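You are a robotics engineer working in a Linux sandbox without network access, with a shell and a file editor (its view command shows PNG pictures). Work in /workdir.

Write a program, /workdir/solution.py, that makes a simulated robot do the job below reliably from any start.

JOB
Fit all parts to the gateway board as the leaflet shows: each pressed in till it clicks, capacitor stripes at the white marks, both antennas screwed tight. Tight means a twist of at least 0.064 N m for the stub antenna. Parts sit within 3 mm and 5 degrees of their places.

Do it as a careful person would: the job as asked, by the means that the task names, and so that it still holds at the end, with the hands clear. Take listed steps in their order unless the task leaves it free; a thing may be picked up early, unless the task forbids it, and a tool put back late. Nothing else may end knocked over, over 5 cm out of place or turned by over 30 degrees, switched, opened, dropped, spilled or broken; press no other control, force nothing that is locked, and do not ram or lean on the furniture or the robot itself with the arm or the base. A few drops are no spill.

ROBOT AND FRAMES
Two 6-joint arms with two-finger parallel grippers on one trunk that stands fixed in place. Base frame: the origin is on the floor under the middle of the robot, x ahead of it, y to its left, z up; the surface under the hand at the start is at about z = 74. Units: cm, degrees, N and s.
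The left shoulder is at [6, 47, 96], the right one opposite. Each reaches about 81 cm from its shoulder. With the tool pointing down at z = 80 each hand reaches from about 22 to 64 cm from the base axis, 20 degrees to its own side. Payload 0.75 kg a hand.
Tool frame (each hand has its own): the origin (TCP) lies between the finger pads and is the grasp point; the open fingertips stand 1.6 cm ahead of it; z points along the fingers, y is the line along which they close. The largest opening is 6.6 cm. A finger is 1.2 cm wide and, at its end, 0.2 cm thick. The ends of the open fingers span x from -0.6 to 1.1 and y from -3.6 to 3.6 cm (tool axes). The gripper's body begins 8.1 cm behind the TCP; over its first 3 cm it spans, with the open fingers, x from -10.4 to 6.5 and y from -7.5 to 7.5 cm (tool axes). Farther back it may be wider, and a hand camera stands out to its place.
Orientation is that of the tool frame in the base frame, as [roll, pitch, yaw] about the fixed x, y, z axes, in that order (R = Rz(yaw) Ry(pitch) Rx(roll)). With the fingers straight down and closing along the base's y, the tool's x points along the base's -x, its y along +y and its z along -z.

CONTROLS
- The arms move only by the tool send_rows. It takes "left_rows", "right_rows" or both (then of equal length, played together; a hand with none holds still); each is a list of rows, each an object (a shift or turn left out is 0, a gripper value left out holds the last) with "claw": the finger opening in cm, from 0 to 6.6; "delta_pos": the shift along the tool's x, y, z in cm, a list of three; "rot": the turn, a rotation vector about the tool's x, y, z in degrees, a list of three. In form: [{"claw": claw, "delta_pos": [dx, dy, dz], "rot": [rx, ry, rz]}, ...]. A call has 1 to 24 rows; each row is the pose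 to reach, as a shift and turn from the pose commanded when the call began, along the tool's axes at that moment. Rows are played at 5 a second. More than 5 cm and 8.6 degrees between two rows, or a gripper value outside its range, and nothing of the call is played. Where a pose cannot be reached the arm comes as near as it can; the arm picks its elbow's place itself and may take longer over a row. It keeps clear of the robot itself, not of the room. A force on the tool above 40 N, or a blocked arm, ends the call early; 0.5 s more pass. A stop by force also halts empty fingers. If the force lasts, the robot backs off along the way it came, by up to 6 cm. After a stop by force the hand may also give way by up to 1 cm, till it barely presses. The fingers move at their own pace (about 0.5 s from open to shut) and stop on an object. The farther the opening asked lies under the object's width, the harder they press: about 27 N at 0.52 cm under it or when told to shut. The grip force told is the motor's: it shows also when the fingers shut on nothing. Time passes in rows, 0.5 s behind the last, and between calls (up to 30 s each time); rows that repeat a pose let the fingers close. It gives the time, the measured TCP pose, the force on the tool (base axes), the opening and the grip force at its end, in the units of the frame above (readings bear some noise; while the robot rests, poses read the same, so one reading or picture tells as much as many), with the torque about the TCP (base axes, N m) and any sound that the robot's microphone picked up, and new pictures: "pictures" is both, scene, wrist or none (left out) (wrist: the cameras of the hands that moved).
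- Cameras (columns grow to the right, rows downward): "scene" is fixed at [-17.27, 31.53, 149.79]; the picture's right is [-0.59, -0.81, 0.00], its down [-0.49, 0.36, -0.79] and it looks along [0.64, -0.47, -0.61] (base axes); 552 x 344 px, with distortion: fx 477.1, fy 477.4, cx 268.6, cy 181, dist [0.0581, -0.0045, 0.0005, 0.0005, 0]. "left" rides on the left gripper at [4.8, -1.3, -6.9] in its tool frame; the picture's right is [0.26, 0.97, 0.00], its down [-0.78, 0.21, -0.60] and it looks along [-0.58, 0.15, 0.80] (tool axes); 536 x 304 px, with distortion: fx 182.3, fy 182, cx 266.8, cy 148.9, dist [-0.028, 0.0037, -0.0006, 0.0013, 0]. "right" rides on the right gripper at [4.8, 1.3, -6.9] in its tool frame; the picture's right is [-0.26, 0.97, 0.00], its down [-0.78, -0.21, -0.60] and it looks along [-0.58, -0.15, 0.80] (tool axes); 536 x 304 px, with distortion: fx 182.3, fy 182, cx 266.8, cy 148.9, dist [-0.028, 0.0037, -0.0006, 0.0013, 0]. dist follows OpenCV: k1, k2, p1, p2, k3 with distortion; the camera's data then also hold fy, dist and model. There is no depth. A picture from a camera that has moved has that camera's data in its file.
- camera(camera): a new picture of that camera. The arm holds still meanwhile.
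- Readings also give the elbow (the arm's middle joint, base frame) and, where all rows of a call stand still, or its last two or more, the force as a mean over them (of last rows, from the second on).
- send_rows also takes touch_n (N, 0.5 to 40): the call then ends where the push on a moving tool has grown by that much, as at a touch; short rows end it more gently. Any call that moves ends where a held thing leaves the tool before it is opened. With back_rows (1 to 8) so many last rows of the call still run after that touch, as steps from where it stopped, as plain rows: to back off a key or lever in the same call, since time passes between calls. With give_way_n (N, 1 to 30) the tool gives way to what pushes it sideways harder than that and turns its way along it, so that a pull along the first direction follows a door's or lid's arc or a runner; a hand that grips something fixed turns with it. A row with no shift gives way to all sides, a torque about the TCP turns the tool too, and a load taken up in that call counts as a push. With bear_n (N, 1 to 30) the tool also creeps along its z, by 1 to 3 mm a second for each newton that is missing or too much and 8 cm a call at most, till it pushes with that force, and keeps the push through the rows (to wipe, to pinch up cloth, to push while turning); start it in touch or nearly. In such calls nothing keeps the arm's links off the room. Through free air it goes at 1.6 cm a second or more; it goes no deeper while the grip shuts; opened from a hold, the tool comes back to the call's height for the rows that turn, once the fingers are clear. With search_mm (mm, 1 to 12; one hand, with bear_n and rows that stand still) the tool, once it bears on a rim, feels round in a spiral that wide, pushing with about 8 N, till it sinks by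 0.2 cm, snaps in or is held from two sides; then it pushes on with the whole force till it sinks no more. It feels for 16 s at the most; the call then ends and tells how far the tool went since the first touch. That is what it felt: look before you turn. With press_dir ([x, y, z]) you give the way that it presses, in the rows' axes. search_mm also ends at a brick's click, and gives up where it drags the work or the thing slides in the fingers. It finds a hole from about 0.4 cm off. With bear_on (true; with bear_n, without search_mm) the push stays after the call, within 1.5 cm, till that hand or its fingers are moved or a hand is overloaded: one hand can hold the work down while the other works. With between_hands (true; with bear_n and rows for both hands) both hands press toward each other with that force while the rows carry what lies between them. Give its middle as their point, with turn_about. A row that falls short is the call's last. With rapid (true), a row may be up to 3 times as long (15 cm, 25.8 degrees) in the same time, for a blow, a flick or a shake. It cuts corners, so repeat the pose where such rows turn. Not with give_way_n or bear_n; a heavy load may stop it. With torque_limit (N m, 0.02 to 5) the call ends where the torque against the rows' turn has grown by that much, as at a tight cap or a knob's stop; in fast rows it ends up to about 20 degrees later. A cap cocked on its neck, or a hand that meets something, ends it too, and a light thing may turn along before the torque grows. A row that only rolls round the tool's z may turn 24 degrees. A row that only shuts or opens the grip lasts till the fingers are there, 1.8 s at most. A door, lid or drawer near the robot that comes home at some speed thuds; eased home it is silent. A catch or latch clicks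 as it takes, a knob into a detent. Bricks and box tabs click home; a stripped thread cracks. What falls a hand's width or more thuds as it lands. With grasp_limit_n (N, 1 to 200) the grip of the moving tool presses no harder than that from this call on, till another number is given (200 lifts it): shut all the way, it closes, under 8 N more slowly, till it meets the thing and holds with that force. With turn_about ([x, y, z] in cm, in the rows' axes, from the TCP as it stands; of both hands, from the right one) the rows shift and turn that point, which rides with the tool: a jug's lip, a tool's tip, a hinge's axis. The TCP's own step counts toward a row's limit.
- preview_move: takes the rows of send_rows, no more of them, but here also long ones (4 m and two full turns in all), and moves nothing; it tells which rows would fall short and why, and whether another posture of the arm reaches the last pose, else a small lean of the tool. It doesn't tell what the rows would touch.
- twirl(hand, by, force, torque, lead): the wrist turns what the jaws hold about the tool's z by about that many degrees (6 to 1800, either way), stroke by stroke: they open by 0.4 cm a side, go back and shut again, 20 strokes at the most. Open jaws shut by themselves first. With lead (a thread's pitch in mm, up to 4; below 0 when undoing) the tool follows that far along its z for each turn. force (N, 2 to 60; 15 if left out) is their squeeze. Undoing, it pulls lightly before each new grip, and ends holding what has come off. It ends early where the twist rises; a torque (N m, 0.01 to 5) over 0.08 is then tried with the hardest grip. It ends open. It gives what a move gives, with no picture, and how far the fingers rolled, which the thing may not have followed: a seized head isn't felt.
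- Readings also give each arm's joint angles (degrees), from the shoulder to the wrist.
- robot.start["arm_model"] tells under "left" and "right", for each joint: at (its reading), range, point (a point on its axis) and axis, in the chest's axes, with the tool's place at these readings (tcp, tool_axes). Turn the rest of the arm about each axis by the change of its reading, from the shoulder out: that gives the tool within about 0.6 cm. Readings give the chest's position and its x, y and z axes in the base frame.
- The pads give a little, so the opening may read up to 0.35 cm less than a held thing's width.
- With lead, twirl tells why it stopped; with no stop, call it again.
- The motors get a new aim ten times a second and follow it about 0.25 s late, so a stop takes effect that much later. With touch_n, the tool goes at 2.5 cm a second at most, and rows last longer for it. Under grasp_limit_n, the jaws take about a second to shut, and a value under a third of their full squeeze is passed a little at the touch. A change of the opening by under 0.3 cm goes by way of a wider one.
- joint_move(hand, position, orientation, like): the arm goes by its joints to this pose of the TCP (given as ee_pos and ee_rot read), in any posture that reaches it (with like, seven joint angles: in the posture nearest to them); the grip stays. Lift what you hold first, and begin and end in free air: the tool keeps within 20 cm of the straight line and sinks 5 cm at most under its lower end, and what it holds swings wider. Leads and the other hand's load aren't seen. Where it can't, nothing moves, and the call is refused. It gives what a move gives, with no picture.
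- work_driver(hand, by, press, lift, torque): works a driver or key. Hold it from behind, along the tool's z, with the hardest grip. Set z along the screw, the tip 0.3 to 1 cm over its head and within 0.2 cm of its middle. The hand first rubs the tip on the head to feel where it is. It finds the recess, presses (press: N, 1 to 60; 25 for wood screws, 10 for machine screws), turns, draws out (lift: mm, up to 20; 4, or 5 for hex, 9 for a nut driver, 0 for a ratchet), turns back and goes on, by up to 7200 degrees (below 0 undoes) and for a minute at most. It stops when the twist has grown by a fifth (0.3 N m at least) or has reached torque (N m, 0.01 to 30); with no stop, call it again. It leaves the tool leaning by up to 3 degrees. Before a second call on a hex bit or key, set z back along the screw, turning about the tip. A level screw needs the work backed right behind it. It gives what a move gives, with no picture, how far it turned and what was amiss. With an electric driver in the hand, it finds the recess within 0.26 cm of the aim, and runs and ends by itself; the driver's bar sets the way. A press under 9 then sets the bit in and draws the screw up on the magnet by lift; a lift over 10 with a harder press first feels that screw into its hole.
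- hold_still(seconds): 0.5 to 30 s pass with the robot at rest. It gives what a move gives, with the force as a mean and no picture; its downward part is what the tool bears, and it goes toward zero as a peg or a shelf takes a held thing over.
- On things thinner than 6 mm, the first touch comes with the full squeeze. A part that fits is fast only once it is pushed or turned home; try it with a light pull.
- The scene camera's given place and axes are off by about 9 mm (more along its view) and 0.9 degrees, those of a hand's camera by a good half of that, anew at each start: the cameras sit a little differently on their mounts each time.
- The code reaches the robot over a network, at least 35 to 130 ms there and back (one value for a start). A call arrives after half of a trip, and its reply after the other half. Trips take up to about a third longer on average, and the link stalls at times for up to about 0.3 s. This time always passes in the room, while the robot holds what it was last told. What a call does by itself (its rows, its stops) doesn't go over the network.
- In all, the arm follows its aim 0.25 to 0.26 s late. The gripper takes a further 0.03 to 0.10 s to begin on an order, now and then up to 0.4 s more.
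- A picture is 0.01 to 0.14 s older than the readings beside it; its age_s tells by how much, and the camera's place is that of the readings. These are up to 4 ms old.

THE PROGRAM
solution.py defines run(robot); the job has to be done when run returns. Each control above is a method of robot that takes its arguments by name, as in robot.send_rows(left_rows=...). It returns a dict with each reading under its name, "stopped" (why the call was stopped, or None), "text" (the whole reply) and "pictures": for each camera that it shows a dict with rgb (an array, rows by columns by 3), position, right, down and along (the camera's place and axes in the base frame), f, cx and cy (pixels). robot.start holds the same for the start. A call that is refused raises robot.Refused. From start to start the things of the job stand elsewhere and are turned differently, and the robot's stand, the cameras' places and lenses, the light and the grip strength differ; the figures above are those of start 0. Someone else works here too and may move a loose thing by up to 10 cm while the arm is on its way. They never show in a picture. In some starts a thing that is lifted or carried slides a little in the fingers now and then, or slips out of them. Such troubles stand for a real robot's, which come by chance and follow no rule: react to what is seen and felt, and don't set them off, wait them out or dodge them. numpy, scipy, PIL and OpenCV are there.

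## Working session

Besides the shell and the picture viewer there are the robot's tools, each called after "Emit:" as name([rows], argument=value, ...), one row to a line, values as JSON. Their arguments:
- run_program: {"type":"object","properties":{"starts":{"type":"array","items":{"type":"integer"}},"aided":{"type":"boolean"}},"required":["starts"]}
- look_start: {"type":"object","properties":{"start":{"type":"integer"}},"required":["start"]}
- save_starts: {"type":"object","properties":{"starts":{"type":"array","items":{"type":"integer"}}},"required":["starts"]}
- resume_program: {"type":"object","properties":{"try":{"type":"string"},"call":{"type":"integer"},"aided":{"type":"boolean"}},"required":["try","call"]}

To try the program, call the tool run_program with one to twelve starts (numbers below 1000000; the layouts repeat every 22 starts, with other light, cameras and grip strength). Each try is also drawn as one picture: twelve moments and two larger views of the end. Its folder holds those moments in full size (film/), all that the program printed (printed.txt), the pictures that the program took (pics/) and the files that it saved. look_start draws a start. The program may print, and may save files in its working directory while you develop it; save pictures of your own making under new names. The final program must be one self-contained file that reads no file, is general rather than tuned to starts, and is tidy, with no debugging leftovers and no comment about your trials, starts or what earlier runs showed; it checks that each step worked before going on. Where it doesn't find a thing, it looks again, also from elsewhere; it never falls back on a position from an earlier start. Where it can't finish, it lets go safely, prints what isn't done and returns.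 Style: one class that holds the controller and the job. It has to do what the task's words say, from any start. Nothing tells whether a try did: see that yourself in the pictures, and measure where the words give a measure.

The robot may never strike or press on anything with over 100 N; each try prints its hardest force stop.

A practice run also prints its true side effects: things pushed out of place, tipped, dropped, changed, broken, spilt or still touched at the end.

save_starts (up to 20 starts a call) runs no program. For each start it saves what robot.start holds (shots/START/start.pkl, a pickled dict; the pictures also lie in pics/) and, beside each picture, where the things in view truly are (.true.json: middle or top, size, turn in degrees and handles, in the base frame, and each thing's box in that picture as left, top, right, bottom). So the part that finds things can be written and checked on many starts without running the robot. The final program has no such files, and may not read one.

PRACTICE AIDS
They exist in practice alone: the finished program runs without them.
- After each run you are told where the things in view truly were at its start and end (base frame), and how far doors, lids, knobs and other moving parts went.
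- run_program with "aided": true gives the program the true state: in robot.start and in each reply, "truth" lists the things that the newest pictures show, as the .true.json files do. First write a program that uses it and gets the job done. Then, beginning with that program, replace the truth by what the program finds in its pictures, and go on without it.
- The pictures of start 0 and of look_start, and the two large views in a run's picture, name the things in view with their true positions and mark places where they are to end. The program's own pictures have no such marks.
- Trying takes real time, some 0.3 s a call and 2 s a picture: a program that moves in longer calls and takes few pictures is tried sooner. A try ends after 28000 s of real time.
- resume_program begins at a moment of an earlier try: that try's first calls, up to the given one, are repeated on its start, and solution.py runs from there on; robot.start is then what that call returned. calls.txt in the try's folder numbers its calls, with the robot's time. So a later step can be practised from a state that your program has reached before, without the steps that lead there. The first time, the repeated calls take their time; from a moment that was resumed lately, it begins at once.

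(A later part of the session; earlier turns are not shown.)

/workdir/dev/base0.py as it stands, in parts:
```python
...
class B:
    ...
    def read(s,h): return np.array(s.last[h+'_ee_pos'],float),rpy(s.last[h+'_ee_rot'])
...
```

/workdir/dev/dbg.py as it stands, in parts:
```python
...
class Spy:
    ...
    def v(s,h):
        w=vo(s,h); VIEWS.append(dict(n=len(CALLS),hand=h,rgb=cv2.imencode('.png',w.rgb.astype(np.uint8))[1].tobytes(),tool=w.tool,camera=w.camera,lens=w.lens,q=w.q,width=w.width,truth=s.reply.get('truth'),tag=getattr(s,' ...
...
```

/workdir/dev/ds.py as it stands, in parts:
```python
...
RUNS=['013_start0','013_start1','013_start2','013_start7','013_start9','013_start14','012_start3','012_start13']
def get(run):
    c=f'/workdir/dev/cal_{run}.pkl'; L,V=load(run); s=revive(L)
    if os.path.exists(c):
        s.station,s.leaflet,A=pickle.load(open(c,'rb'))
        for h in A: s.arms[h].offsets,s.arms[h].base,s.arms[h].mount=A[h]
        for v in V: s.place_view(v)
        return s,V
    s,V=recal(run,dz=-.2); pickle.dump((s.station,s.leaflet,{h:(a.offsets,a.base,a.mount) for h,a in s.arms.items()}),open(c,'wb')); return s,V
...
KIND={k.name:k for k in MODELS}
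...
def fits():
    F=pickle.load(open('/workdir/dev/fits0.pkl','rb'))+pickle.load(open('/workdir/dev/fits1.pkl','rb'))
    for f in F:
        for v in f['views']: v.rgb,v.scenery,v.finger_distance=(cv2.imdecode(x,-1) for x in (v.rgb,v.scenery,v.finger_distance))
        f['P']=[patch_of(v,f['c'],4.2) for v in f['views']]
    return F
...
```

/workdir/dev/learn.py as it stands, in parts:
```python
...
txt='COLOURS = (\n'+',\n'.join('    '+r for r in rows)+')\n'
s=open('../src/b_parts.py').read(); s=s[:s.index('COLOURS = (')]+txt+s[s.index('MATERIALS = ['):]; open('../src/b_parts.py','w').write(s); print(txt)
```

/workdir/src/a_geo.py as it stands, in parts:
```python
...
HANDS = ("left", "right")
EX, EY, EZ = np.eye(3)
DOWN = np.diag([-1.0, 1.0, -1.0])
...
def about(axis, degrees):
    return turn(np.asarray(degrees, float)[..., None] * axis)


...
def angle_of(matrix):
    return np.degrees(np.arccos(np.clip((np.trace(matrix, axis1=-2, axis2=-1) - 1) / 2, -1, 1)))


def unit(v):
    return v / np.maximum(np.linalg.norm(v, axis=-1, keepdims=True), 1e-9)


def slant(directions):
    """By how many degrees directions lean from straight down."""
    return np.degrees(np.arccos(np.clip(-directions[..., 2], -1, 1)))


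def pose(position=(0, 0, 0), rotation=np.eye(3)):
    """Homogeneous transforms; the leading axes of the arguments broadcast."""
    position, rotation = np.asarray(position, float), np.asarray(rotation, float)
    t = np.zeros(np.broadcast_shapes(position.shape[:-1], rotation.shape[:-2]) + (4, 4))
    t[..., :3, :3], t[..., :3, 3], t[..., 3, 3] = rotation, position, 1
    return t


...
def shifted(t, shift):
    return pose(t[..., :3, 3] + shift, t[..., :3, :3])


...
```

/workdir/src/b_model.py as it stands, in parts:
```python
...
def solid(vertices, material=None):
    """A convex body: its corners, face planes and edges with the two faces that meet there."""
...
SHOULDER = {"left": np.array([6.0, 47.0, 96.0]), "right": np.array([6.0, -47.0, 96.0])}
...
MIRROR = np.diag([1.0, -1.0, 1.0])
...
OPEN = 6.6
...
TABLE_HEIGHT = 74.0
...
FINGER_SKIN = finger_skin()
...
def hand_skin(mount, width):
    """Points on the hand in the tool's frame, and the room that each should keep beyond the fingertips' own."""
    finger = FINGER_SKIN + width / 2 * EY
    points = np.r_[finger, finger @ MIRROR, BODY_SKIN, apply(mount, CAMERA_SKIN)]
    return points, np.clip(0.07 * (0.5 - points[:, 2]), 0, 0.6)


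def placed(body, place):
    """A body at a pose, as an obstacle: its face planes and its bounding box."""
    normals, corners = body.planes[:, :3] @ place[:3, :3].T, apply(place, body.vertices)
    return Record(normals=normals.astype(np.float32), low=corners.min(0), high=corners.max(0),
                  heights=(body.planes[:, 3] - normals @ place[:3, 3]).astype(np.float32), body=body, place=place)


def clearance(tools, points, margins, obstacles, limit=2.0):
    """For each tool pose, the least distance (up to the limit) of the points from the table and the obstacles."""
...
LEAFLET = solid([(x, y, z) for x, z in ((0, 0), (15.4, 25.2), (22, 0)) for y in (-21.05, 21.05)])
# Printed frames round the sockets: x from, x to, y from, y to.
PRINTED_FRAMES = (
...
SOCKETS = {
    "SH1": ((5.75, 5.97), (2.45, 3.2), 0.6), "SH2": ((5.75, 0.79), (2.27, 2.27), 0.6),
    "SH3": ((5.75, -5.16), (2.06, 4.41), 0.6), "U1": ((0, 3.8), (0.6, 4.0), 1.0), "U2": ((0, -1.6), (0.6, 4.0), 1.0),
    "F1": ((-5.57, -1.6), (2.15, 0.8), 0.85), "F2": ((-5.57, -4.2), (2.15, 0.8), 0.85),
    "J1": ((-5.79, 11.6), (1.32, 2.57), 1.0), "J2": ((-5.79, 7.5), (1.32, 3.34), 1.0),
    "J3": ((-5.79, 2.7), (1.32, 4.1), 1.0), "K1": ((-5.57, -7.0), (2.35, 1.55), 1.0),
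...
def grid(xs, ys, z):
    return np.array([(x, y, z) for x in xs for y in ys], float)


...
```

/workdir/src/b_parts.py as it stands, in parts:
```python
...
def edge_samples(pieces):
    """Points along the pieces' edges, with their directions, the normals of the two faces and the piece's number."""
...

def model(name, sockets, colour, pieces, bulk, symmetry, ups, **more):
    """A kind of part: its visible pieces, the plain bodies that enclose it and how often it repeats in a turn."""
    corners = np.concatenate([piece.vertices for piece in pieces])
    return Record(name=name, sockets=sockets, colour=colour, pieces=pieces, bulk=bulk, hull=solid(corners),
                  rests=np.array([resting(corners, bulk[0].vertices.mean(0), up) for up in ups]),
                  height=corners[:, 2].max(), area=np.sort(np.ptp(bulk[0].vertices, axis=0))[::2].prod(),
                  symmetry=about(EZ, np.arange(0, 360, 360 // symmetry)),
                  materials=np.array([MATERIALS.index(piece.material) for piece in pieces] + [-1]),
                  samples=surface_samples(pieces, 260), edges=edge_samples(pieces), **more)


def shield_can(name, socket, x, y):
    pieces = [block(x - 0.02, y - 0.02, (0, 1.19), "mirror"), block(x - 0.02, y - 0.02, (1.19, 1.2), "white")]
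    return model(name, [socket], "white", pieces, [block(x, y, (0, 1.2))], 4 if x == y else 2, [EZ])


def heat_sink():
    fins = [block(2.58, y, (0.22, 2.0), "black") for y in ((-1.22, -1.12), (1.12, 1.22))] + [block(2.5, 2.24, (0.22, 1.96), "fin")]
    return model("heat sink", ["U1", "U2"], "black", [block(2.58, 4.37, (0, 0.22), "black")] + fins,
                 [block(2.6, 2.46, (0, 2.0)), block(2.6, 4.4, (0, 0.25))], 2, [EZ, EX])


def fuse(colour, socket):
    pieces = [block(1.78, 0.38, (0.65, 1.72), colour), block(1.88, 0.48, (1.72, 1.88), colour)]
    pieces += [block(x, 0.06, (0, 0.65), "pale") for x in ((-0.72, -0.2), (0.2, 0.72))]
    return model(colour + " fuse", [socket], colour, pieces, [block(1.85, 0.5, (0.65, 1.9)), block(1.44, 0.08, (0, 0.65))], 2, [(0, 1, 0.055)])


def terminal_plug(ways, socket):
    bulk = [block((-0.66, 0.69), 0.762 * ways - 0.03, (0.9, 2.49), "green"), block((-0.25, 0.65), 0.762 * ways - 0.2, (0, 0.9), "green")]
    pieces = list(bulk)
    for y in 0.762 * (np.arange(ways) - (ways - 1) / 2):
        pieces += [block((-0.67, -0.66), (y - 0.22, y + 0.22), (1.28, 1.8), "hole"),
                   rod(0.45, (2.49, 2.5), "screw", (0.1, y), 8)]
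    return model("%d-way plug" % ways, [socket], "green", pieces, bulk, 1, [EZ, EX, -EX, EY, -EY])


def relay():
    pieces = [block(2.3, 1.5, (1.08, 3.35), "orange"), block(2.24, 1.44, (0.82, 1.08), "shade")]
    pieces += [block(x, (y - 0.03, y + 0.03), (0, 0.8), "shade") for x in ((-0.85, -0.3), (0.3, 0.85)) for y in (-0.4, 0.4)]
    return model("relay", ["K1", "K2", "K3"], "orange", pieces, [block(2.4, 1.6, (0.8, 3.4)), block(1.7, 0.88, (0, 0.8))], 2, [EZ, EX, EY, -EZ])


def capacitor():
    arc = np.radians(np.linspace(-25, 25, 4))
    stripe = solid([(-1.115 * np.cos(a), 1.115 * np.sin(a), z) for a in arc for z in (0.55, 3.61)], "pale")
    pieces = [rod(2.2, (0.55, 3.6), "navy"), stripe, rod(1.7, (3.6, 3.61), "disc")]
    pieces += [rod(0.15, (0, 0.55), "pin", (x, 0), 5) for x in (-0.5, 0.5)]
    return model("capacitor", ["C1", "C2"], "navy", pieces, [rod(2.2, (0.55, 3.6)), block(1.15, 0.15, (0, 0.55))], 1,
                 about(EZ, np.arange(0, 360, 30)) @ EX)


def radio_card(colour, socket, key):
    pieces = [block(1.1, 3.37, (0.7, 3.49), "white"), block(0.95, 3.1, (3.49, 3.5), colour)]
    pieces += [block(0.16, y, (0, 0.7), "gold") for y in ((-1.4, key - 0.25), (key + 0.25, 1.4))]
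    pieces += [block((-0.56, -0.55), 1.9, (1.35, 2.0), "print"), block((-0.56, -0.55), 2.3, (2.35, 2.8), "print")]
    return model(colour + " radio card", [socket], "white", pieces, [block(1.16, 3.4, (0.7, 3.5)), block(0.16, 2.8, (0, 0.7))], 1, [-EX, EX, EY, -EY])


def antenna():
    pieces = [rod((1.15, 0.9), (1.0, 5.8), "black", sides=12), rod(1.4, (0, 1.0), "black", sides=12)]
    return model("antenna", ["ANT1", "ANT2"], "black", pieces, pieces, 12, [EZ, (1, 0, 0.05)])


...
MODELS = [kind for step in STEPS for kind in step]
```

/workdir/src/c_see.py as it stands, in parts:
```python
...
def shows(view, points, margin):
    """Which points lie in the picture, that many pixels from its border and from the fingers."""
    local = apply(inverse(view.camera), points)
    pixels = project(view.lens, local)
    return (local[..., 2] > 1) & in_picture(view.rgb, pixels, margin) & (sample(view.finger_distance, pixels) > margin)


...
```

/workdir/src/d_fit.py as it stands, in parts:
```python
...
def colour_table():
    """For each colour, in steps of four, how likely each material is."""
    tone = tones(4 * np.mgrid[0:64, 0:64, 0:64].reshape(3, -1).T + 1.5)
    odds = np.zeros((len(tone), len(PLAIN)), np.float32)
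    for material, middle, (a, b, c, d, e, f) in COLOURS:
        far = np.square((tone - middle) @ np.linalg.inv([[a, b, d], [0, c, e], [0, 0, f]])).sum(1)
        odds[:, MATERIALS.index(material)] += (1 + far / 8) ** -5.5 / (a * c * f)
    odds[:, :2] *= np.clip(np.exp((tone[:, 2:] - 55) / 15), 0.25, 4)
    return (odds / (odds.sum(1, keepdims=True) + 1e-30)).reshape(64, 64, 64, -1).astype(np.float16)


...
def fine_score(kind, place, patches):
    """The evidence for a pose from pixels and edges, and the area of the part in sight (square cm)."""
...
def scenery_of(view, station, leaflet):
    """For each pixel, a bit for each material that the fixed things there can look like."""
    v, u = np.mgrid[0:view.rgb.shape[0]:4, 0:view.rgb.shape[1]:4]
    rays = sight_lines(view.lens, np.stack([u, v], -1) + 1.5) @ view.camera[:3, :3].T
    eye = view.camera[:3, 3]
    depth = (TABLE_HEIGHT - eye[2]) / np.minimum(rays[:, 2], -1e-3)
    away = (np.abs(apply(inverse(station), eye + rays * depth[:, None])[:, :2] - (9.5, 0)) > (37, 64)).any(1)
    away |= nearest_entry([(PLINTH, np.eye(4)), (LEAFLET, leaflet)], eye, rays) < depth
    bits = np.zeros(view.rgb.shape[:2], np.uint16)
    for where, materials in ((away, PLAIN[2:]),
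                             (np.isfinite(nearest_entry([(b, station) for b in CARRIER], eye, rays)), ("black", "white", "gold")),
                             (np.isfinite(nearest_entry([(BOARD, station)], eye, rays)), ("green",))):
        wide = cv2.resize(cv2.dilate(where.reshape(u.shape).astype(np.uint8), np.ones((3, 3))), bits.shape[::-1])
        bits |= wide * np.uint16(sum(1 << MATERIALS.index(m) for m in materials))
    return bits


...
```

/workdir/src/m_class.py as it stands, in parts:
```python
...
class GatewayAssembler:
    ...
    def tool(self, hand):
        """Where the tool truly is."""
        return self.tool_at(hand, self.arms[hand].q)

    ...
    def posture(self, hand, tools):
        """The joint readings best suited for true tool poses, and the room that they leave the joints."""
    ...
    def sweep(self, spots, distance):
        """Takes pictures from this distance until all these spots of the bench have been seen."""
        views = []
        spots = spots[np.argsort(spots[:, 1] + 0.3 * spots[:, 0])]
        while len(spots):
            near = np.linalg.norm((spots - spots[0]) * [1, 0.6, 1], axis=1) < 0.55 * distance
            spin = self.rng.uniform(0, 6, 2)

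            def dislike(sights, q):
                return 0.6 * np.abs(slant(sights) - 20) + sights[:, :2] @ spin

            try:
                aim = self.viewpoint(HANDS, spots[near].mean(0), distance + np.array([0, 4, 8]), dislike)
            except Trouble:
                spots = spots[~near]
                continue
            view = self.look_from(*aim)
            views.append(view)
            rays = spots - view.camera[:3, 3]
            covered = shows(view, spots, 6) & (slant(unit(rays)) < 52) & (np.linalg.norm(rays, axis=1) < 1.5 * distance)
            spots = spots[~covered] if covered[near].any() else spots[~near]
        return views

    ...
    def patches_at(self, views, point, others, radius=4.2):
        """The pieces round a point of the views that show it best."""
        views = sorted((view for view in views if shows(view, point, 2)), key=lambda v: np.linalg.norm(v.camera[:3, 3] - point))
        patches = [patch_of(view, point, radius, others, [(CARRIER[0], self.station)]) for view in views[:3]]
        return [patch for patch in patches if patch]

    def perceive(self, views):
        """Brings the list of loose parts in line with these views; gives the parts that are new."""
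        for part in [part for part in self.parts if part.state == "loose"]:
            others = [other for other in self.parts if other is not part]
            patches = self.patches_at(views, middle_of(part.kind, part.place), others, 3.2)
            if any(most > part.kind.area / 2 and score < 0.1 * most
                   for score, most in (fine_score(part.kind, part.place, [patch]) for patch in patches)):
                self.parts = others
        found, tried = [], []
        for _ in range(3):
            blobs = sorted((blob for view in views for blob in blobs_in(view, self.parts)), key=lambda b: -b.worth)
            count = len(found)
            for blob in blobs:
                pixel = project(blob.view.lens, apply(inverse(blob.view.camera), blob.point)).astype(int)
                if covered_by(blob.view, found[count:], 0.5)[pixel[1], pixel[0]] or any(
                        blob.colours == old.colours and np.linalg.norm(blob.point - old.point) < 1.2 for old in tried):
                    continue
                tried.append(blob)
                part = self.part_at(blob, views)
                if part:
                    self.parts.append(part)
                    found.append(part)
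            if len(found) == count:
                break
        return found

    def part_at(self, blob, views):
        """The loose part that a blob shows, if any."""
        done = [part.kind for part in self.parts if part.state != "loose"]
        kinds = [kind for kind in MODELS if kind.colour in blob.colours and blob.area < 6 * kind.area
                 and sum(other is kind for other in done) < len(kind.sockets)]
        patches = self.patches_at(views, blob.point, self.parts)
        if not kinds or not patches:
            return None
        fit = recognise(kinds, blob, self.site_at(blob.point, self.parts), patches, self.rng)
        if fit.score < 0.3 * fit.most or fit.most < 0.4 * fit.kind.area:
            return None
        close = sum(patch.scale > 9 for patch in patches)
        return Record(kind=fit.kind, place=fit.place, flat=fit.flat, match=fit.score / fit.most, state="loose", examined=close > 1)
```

View /workdir/v/a.png

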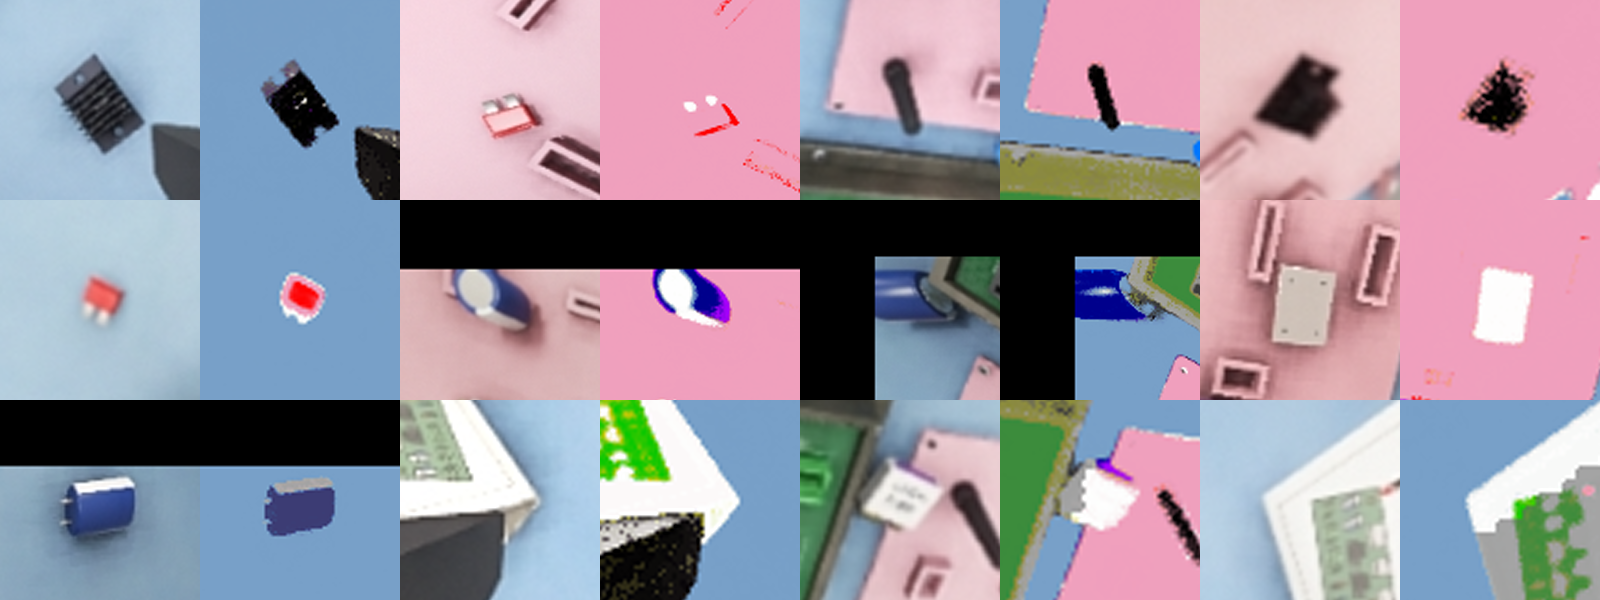

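```bash
cd /workdir
python - <<'E'
p='src/d_fit.py'; s=open(p).read()
s=s.replace("/ 15), 0.25, 4)","/ 15), 0.1, 4)")
s=s.replace("(LEAFLET, leaflet)], eye, rays) < depth","(LEAFLET, leaflet), (LEAFLET_MARGIN, leaflet)], eye, rays) < depth")
open(p,'w').write(s)
p='src/b_model.py'; s=open(p).read()
s=s.replace("# Printed frames round","LEAFLET_MARGIN = solid([(x, y, z) for x, z in ((-0.3, 0), (15, 25.2), (23, 0)) for y in (-22.5, 22.5)])\n# Printed frames round")
open(p,'w').write(s)
p='src/m_class.py'; s=open(p).read()
s=s.replace('''        views = sorted((view for view in views if shows(view, point, 2)), key=lambda v: np.linalg.norm(v.camera[:3, 3] - point))
''','''        views = sorted((view for view in views if shows(view, point, 2)),
                       key=lambda view: np.linalg.norm(view.camera[:3, 3] - point) - 12 * shows(view, point, 16))
''')
s=s.replace('''        if fit.score < 0.3 * fit.most or fit.most < 0.4 * fit.kind.area:
            return None
        close = sum(patch.scale > 9 for patch in patches)
''','''        close = sum(patch.scale > 9 for patch in patches)
        if fit.score < (0.3 if close else 0.05) * fit.most or fit.most < 0.4 * fit.kind.area:
            return None
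''')
s=s.replace("covered = shows(view, spots, 6)","covered = shows(view, spots, 14)")
s=s.replace('''            if any(most > part.kind.area / 2 and score < 0.1 * most
                   for score, most in (fine_score(part.kind, part.place, [patch]) for patch in patches)):''','''            if any(most > part.kind.area / 2 and score < -0.15 * most
                   for score, most in (fine_score(part.kind, part.place, [patch]) for patch in patches)):''')
open(p,'w').write(s)
p='src/b_parts.py'; s=open(p).read()
s=s.replace("def model(name, sockets, colour, pieces, bulk, symmetry, ups, **more):","def model(name, sockets, colour, pieces, bulk, symmetry, ups, seat, cylinder=False):")
s=s.replace("edges=edge_samples(pieces), **more)","edges=edge_samples(pieces), seat=np.array(seat),\n                  cylinder=cylinder, grasps=None)")
s=s.replace("4 if x == y else 2, [EZ])","4 if x == y else 2, [EZ, -EZ], (0, 0, 0))")
s=s.replace("2, [EZ, EX])","2, [EZ, EX, -EZ], (0, 0, 0.07))")
s=s.replace("2, [(0, 1, 0.055)])","2, [(0, 1, 0.055)], (0, 0, 0.2))")
s=s.replace("1, [EZ, EX, -EX, EY, -EY])","1, [EZ, EX, -EX, EY, -EY, -EZ], (-0.1, 0, 0.1))")
s=s.replace("2, [EZ, EX, EY, -EZ])","2, [EZ, EX, EY, -EZ], (0, 0, 0.2))")
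s=s.replace("about(EZ, np.arange(0, 360, 30)) @ EX)","[*about(EZ, np.arange(0, 360, 30)) @ EX, -EZ], (0, 0, -0.5), True)")
s=s.replace("1, [-EX, EX, EY, -EY])","1, [-EX, EX, EY, -EY, -EZ], (0, 0, 0.2))")
s=s.replace("12, [EZ, (1, 0, 0.05)])","12, [EZ, (1, 0, 0.05)], (0, 0, 0.9), True)")
open(p,'w').write(s)
E
cat > src/e_plan.py <<'E'


# ---------------------------------------------------------------- ways to hold a part

FINGERTIP = np.array([0.37, 0, 1.55])
# Points on a finger's gripping face, counted from the fingertip, and the area that each stands for.
PAD = np.array([(x * (0.48 + 0.25 * back) - 0.08 * back, 0, -back) for back in np.arange(0.05, 1.6, 0.15)
                for x in np.linspace(-0.86, 0.86, 7)])
PAD_AREA = 0.021 * (1 - 0.5 * PAD[:, 2]) * np.exp(PAD[:, 2] / 1.2)
TIP_SKIN = FINGER_SKIN[FINGER_SKIN[:, 2] > -1]


def grasps_of(kind):
    """The ways to hold a part: each has the tool's axes, a width, and rated places for the tool (part's frame)."""
    if kind.grasps is None:
        kind.grasps = []
        for heading in range(0, 360, 15 if kind.cylinder else 90):
            spin = about(EZ, heading)
            low, high = (pick(kind.bulk[0].vertices @ spin, 0) for pick in (np.min, np.max))
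            middle, half = (low + high) / 2, (high - low) / 2
            half[0] = 0.3 if kind.cylinder else half[0]
            spans = [np.arange(-int(reach / 0.12), int(reach / 0.12) + 1) * 0.12 for reach in half[::2] + 0.6]
            tips = np.array([(u, 0, z) for u in spans[0] for z in spans[1]])
            for lean in range(-180, 180, 15 if kind.cylinder else 10):
                axes = about(EY, lean) @ DOWN
                spots = tips[:, None] + PAD @ axes.T
                weights = np.clip((half[::2] - np.abs(spots[..., ::2])) / 0.1, 0, 1).prod(2) * PAD_AREA
                area = weights.sum(1) + 1e-6
                centre = (weights[..., None] * spots).sum(1) / area[:, None]
                cost = (8 * np.maximum(1 - area / min(0.8, half[0] * 1.6), 0) ** 2 + 0.6 * np.abs(centre[:, 2])
                        + (30 if kind.cylinder else 7) * np.abs(centre[:, 0]) + 5 * np.maximum(np.abs(tips[:, 2]) - half[2] + 0.2, 0))
                good = np.nonzero((area > 0.09) & (cost < 9))[0]
                kind.grasps.append(Record(axes=spin @ axes, width=2 * half[1], cost=cost[good],
                                          places=(middle + tips[good] - axes @ FINGERTIP) @ spin.T))
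    return kind.grasps


def tip_costs(grasp, place, obstacles, floor_gap):
    """For each place of a grasp, how badly the fingertips lack room round a part that has this pose."""
    tools = place @ pose(grasp.places, grasp.axes)
    tips = TIP_SKIN + (grasp.width / 2 + 0.25) * EY
    room = clearance(tools, np.r_[tips, tips @ MIRROR], np.zeros(2 * len(tips)), obstacles, 0.4)
    return np.where(room < floor_gap, np.inf, 12 * (0.4 - room) ** 2 + 2 * (0.4 - room))


def way_in(tool):
    """The direction nearest to straight up in which open fingers slide off what lies between them."""
    return unit(EZ - tool[2, 1] * tool[:3, 1])


def cheapest_route(costs, goals, toll):
    """The carries (hand, grasp, from, to) from placement 0 to a goal; costs holds [hand, placement, grasp]."""
    onward = np.where(goals, 0, np.inf)
    levels = []
    for _ in range(4):
        ends = costs + onward[:, None]
        totals = costs + ends.min(1, keepdims=True)
        levels.append((totals, ends))
        onward = np.where(goals, np.inf, totals.min((0, 2)) + toll)
        onward[0] = np.inf
    best = [totals[:, 0].min() for totals, _ in levels]
    if np.isinf(min(best)):
        return None
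    route, at = [], 0
    for totals, ends in levels[np.argmin(best)::-1]:
        hand, grasp = np.unravel_index(totals[:, at].argmin(), totals[:, at].shape)
        route.append((hand, grasp, at, ends[hand, :, grasp].argmin()))
        at = route[-1][3]
    return route
E
cat >> src/m_class.py <<'E'

    # ------------------------------------------------------------ planning

    def seat_of(self, kind, socket):
        return self.station @ pose(kind.seat + (*SOCKETS[socket][0], 0))

    def staging_places(self, part):
        """Poses in which a part could be laid down on free mat, to be taken up anew."""
        spots = grid(np.arange(25, 46, 1.5), np.arange(-62, 46, 1.5), TABLE_HEIGHT + 0.3)
        room = np.min([(spots @ o.normals.T + o.heights).max(1) for o in self.obstacles(part)], 0)
        crowded = 6 * np.maximum(6 - room, 0) + 999 * (room < 3.2)
        chosen = {np.argmin(np.linalg.norm(spots[:, :2] - wish, axis=1) + crowded) for wish in ((30, 0), (35, -30), (36, 25))}
        spins = pose(rotation=about(EZ, np.arange(0, 360, 20)))
        return np.concatenate([pose(spots[i] - 0.3 * EZ) @ spins @ rest for i in chosen for rest in part.kind.rests])

    def plan(self, part, sockets, shunned):
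        """The first carry on the best route of a part into one of these sockets, or with none to a free spot."""
        kind, grasps, obstacles = part.kind, grasps_of(part.kind), self.obstacles(part)
        seats = [(socket, self.seat_of(kind, socket) @ pose(rotation=spin)) for socket in sockets for spin in kind.symmetry[:4]]
        places = np.array([part.place] + [seat for _, seat in seats] + list(self.staging_places(part)))
        seated = (np.arange(len(places)) > 0) & (np.arange(len(places)) <= len(seats))
        goals = seated if sockets else np.arange(len(places)) > 0
        usual = pose([grasp.places[grasp.cost.argmin()] for grasp in grasps], [grasp.axes for grasp in grasps])
        ups = places[:, 2, :3]
        leans = np.degrees(np.arccos(np.clip(-ups @ usual[:, :3, 2].T, -1, 1)))
        cants = np.degrees(np.arcsin(np.abs(ups @ usual[:, :3, 1].T).clip(0, 1)))
        able = np.nonzero((leans < 58) & (cants < np.where(np.arange(len(places)) == 0, 50, 35)[:, None]))
        tools = places[able[0]] @ usual[able[1]]
        costs = np.full((2, *leans.shape), np.inf, np.float32)
        for i, hand in enumerate(HANDS):
            q, room = self.posture(hand, tools)
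            room = np.minimum(room, self.posture(hand, shifted(tools, 3 * EZ))[1])
            reach = np.linalg.norm((tools[:, :3, 3] - SHOULDER[hand])[:, :2], axis=1)
            cost = ((leans[able] / 32) ** 2 + (cants[able] / 14) ** 2 + np.maximum(12 - room, 0) ** 2 / 20
                    + np.maximum(reach - 50, 0) / 8 + np.maximum(25 - np.abs(q[:, 4]), 0) / 5)
            costs[i][able] = np.where(room > 2, cost * (1 + 0.5 * seated[able[0]]), np.inf)
        for hand, axes in shunned:
            costs[HANDS.index(hand), 0, angle_of(usual[:, :3, :3] @ axes.T) < 25] += 6
        costs[:, 0] += (0 if part.flat else 1) * leans[0] / 20
        known = {}

        def snugness(p, g):
            if (p, g) not in known:
                own = [placed(body, places[p]) for body in kind.bulk[1:]]
                known[p, g] = tip_costs(grasps[g], places[p], obstacles + own, 0.12 if seated[p] else 0.02)
            return known[p, g]

        checked = {}
        for _ in range(600):
            route = cheapest_route(costs, goals, REGRASP_TOLL)
            if route is None:
                break
            fresh = [carry for carry in route if carry not in checked]
            if not fresh:
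                carry = checked[route[0]]
                carry.socket = seats[route[0][3] - 1][0] if seated[route[0][3]] else None
                carry.more = len(route) - 1
                return carry
            for h, g, a, b in fresh:
                grasp, hand = grasps[g], HANDS[h]
                rating = grasp.cost + snugness(a, g) + snugness(b, g)
                hold = pose(grasp.places[rating.argmin()], grasp.axes)
                openings = [self.free_opening(hand, places[p] @ hold, grasp.width, obstacles) if np.isfinite(rating.min())
                            else grasp.width if np.isfinite(snugness(p, g).min()) else None for p in (a, b)]
                for p, opening in zip((a, b), openings):
                    if opening is None:
                        costs[h, p, g] = np.inf
                if None not in openings:
                    costs[h, b if a == 0 and not seated[b] else a, g] += rating.min() + 2 * (openings[0] < grasp.width + 1)
                    checked[h, g, a, b] = Record(hand=hand, hold=hold, width=grasp.width, opening=openings[0],
                                                 release=openings[1], goal=places[b])
        return None

    def free_opening(self, hand, tool, width, obstacles):
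        """The opening with which a hand can come down to this pose without touching anything, or None."""
        tools = shifted(tool, np.outer([0, 1.5], way_in(tool)))
        if self.posture(hand, tools)[1].min() > 1:
            for opening in np.minimum(width + np.array([1.4, 0.9, 0.5]), OPEN):
                if clearance(tools, *hand_skin(self.arms[hand].mount, opening), obstacles, 0.5).min() > -0.01:
                    return opening
        return None
E
sed -i 's/^TIP_SKIN = .*/&\n# What it costs to lay a part down and take it up anew, against the cost of an awkward grasp.\nREGRASP_TOLL = 7/' src/e_plan.py
cd dev; cat > t49.py <<'E'
from ds import *
import sys
F=fits()
for r in [RUNS[int(i)] for i in sys.argv[1:]]:
    s,V=get(r); del V
    s.parts=[Record(kind=KIND[f['kind']],place=f['place'],flat=f['flat'],state='loose',examined=True) for f in F if f['run']==r and f['score']>.3*f['most']]
    used=set(); print(r,s.station[:3,3])
    for k in MODELS[:-1]:
        for p in [p for p in s.parts if p.kind is k]:
            so=[x for x in k.sockets if x not in used][:1]; out=''
            if not so: continue
            for i in range(5):
                t0=time.process_time(); c=s.plan(p,so,[]); dt=time.process_time()-t0
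                if c is None: out+=' NONE %.1fs'%dt; break
                a,b=p.place@c.hold,c.goal@c.hold; out+=' [%s %.0f>%.0f w%.1f+%.1f %s %.1fs]'%(c.hand[0],slant(a[:3,2]),slant(b[:3,2]),c.width,c.opening-c.width,c.socket or c.goal[:2,3].round(),dt)
                p.place=c.goal; p.flat=True
                if c.socket: p.state='seated'; used.add(c.socket); break
            print('  ',k.name,out)
E
time (python t49.py 0 1 > o0.txt 2>&1 & python t49.py 5 7 > o1.txt 2>&1; wait); cat o0.txt o1.txt
```

```text
013_start0 [ 52.817 -25.6    76.6  ]
   medium can  [l 7>10 w3.7+1.4 [28.  1.] 4.6s] [r 10>10 w2.9+1.4 SH1 0.3s]
   small can  [r 0>0 w2.7+1.4 SH2 1.4s]
   long can  [l 10>10 w4.9+1.4 [28.  1.] 5.4s] [r 0>0 w2.5+1.4 SH3 0.3s]
   heat sink  [r 24>20 w2.6+1.4 U1 1.5s]
   heat sink  [r 0>0 w2.6+1.4 U2 0.4s]
   red fuse  [r 3>3 w1.9+1.4 [ 36. -29.] 6.3s] [r 37>50 w1.9+1.4 F1 0.2s]
   blue fuse  NONE 0.8s
   3-way plug  [r 10>10 w1.4+1.4 J1 1.1s]
   4-way plug  NONE 1.3s
   5-way plug  [r 0>0 w3.8+1.4 J3 1.4s]
   relay  [r 0>0 w2.4+1.4 K1 1.6s]
   relay  [r 1>0 w2.4+1.4 K2 0.4s]
   relay  [r 0>0 w2.4+1.4 K3 0.3s]
   capacitor  [r 15>21 w2.2+1.4 [ 37. -32.] 6.4s] [r 45>45 w2.2+1.4 C1 0.9s]
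   orange radio card  [r 39>50 w3.4+1.4 M1 1.6s]
013_start1 [ 48.013 -30.118  76.6  ]
   medium can  [l 10>10 w2.9+1.4 [32. -5.] 3.8s] [r 0>0 w3.7+1.4 SH1 0.3s]
   small can  [r 9>10 w2.7+1.4 SH2 0.2s]
   long can  [l 39>40 w4.9+1.4 [32. -5.] 0.8s] [r 0>0 w2.5+1.4 SH3 0.3s]
   heat sink  [r 20>20 w2.6+1.4 U1 0.1s]
   heat sink  [r 30>30 w2.5+1.4 U2 0.1s]
   red fuse  [r 37>50 w1.9+1.4 F1 0.2s]
   blue fuse  [r 57>30 w1.9+1.4 F2 0.2s]
   3-way plug  [r 0>0 w2.3+1.4 J1 0.3s]
   4-way plug  [l 0>0 w3.0+1.4 [32. -5.] 1.7s] [r 0>0 w3.0+1.4 J2 0.2s]
   5-way plug  [r 2>0 w3.8+1.4 J3 0.3s]
   relay  [r 14>10 w2.4+0.5 [ 32. -28.] 5.0s] [r 50>40 w2.4+1.4 K1 0.3s]
   relay  [r 40>40 w2.4+1.4 K2 0.2s]
   relay  [r 21>20 w1.6+1.4 K3 0.2s]
   capacitor  [r 2>15 w2.2+1.4 C1 1.1s]
   capacitor  [r 4>15 w2.2+1.4 [ 33. -33.] 4.5s] [r 45>45 w2.2+1.4 C2 0.9s]
   orange radio card  [r 0>0 w3.4+1.4 [ 32. -33.] 1.5s] [r 40>50 w3.4+1.4 M1 0.2s]
   purple radio card  [r 1>0 w3.4+1.4 [ 32. -33.] 3.7s] [r 40>50 w3.4+1.4 M2 0.2s]
013_start14 [ 48.299 -10.262  76.6  ]
   medium can  [l 1>0 w3.7+1.4 [26. -5.] 4.7s] [r 30>30 w3.7+1.4 SH1 0.2s]
   small can  [r 7>10 w2.7+1.4 SH2 1.3s]
   long can  [l 0>0 w4.9+1.4 [26. -5.] 5.6s] [r 0>0 w4.9+1.4 SH3 0.3s]
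   heat sink  [r 10>10 w2.6+1.4 U1 1.5s]
   heat sink  [l 0>0 w2.5+1.4 [26. -5.] 5.5s] [r 0>0 w2.6+1.4 U2 0.4s]
   red fuse  NONE 1.2s
   blue fuse  NONE 0.7s
   3-way plug  [r 10>10 w2.3+1.4 J1 1.1s]
   4-way plug  [l 40>40 w3.0+1.4 [26. -5.] 1.7s] [r 0>0 w3.0+1.4 J2 0.3s]
   5-way plug  [r 0>0 w3.8+1.4 J3 1.3s]
   relay  [r 0>0 w2.4+1.4 K1 1.4s]
   relay  [r 0>0 w2.4+1.4 K2 0.4s]
   relay  [l 0>0 w2.4+1.4 [30. -0.] 3.0s] [r 0>0 w2.4+1.4 K3 0.3s]
   capacitor  [r 46>45 w2.2+1.4 C1 4.3s]
   capacitor  [r 17>30 w2.2+1.4 C2 0.9s]
   orange radio card  [r 12>0 w3.4+1.4 [ 30. -30.] 3.9s] [r 40>50 w3.4+1.4 M1 0.3s]
012_start13 [ 52.815 -26.029  76.6  ]
   medium can  [l 0>0 w3.7+1.4 [25. -2.] 4.7s] [r 10>10 w3.7+1.4 SH1 0.2s]
   small can  [r 0>0 w2.7+1.4 SH2 0.3s]
   long can  [r 31>30 w4.9+1.4 SH3 0.1s]
   heat sink  [r 0>0 w2.6+1.4 U1 0.4s]
   heat sink  [r 50>50 w2.5+1.4 U2 0.2s]
   red fuse  [r 3>3 w1.9+1.4 [ 36. -28.] 5.3s] [r 37>50 w1.9+1.4 F1 0.2s]
   blue fuse  NONE 0.0s
   4-way plug  [r 0>0 w3.0+1.4 J2 0.3s]
   5-way plug  NONE 0.5s
   5-way plug  [r 20>20 w1.4+1.4 J3 0.2s]
   relay  [r 0>0 w2.4+1.4 K1 0.3s]
   relay  NONE 0.2s
   relay  NONE 0.1s
   capacitor  [r 31>45 w2.2+1.4 [ 36. -29.] 6.9s] [r 45>45 w2.2+1.4 [ 36. -31.] 2.8s] [r 45>45 w2.2+1.4 C1 0.7s]
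   capacitor  [r 22>21 w2.2+1.4 [ 37. -31.] 2.2s] [r 45>45 w2.2+1.4 C2 0.9s]
   orange radio card  [r 41>50 w3.4+1.4 M1 0.2s]
real	1m54.719s
user	2m47.418s
sys	0m43.397s
```

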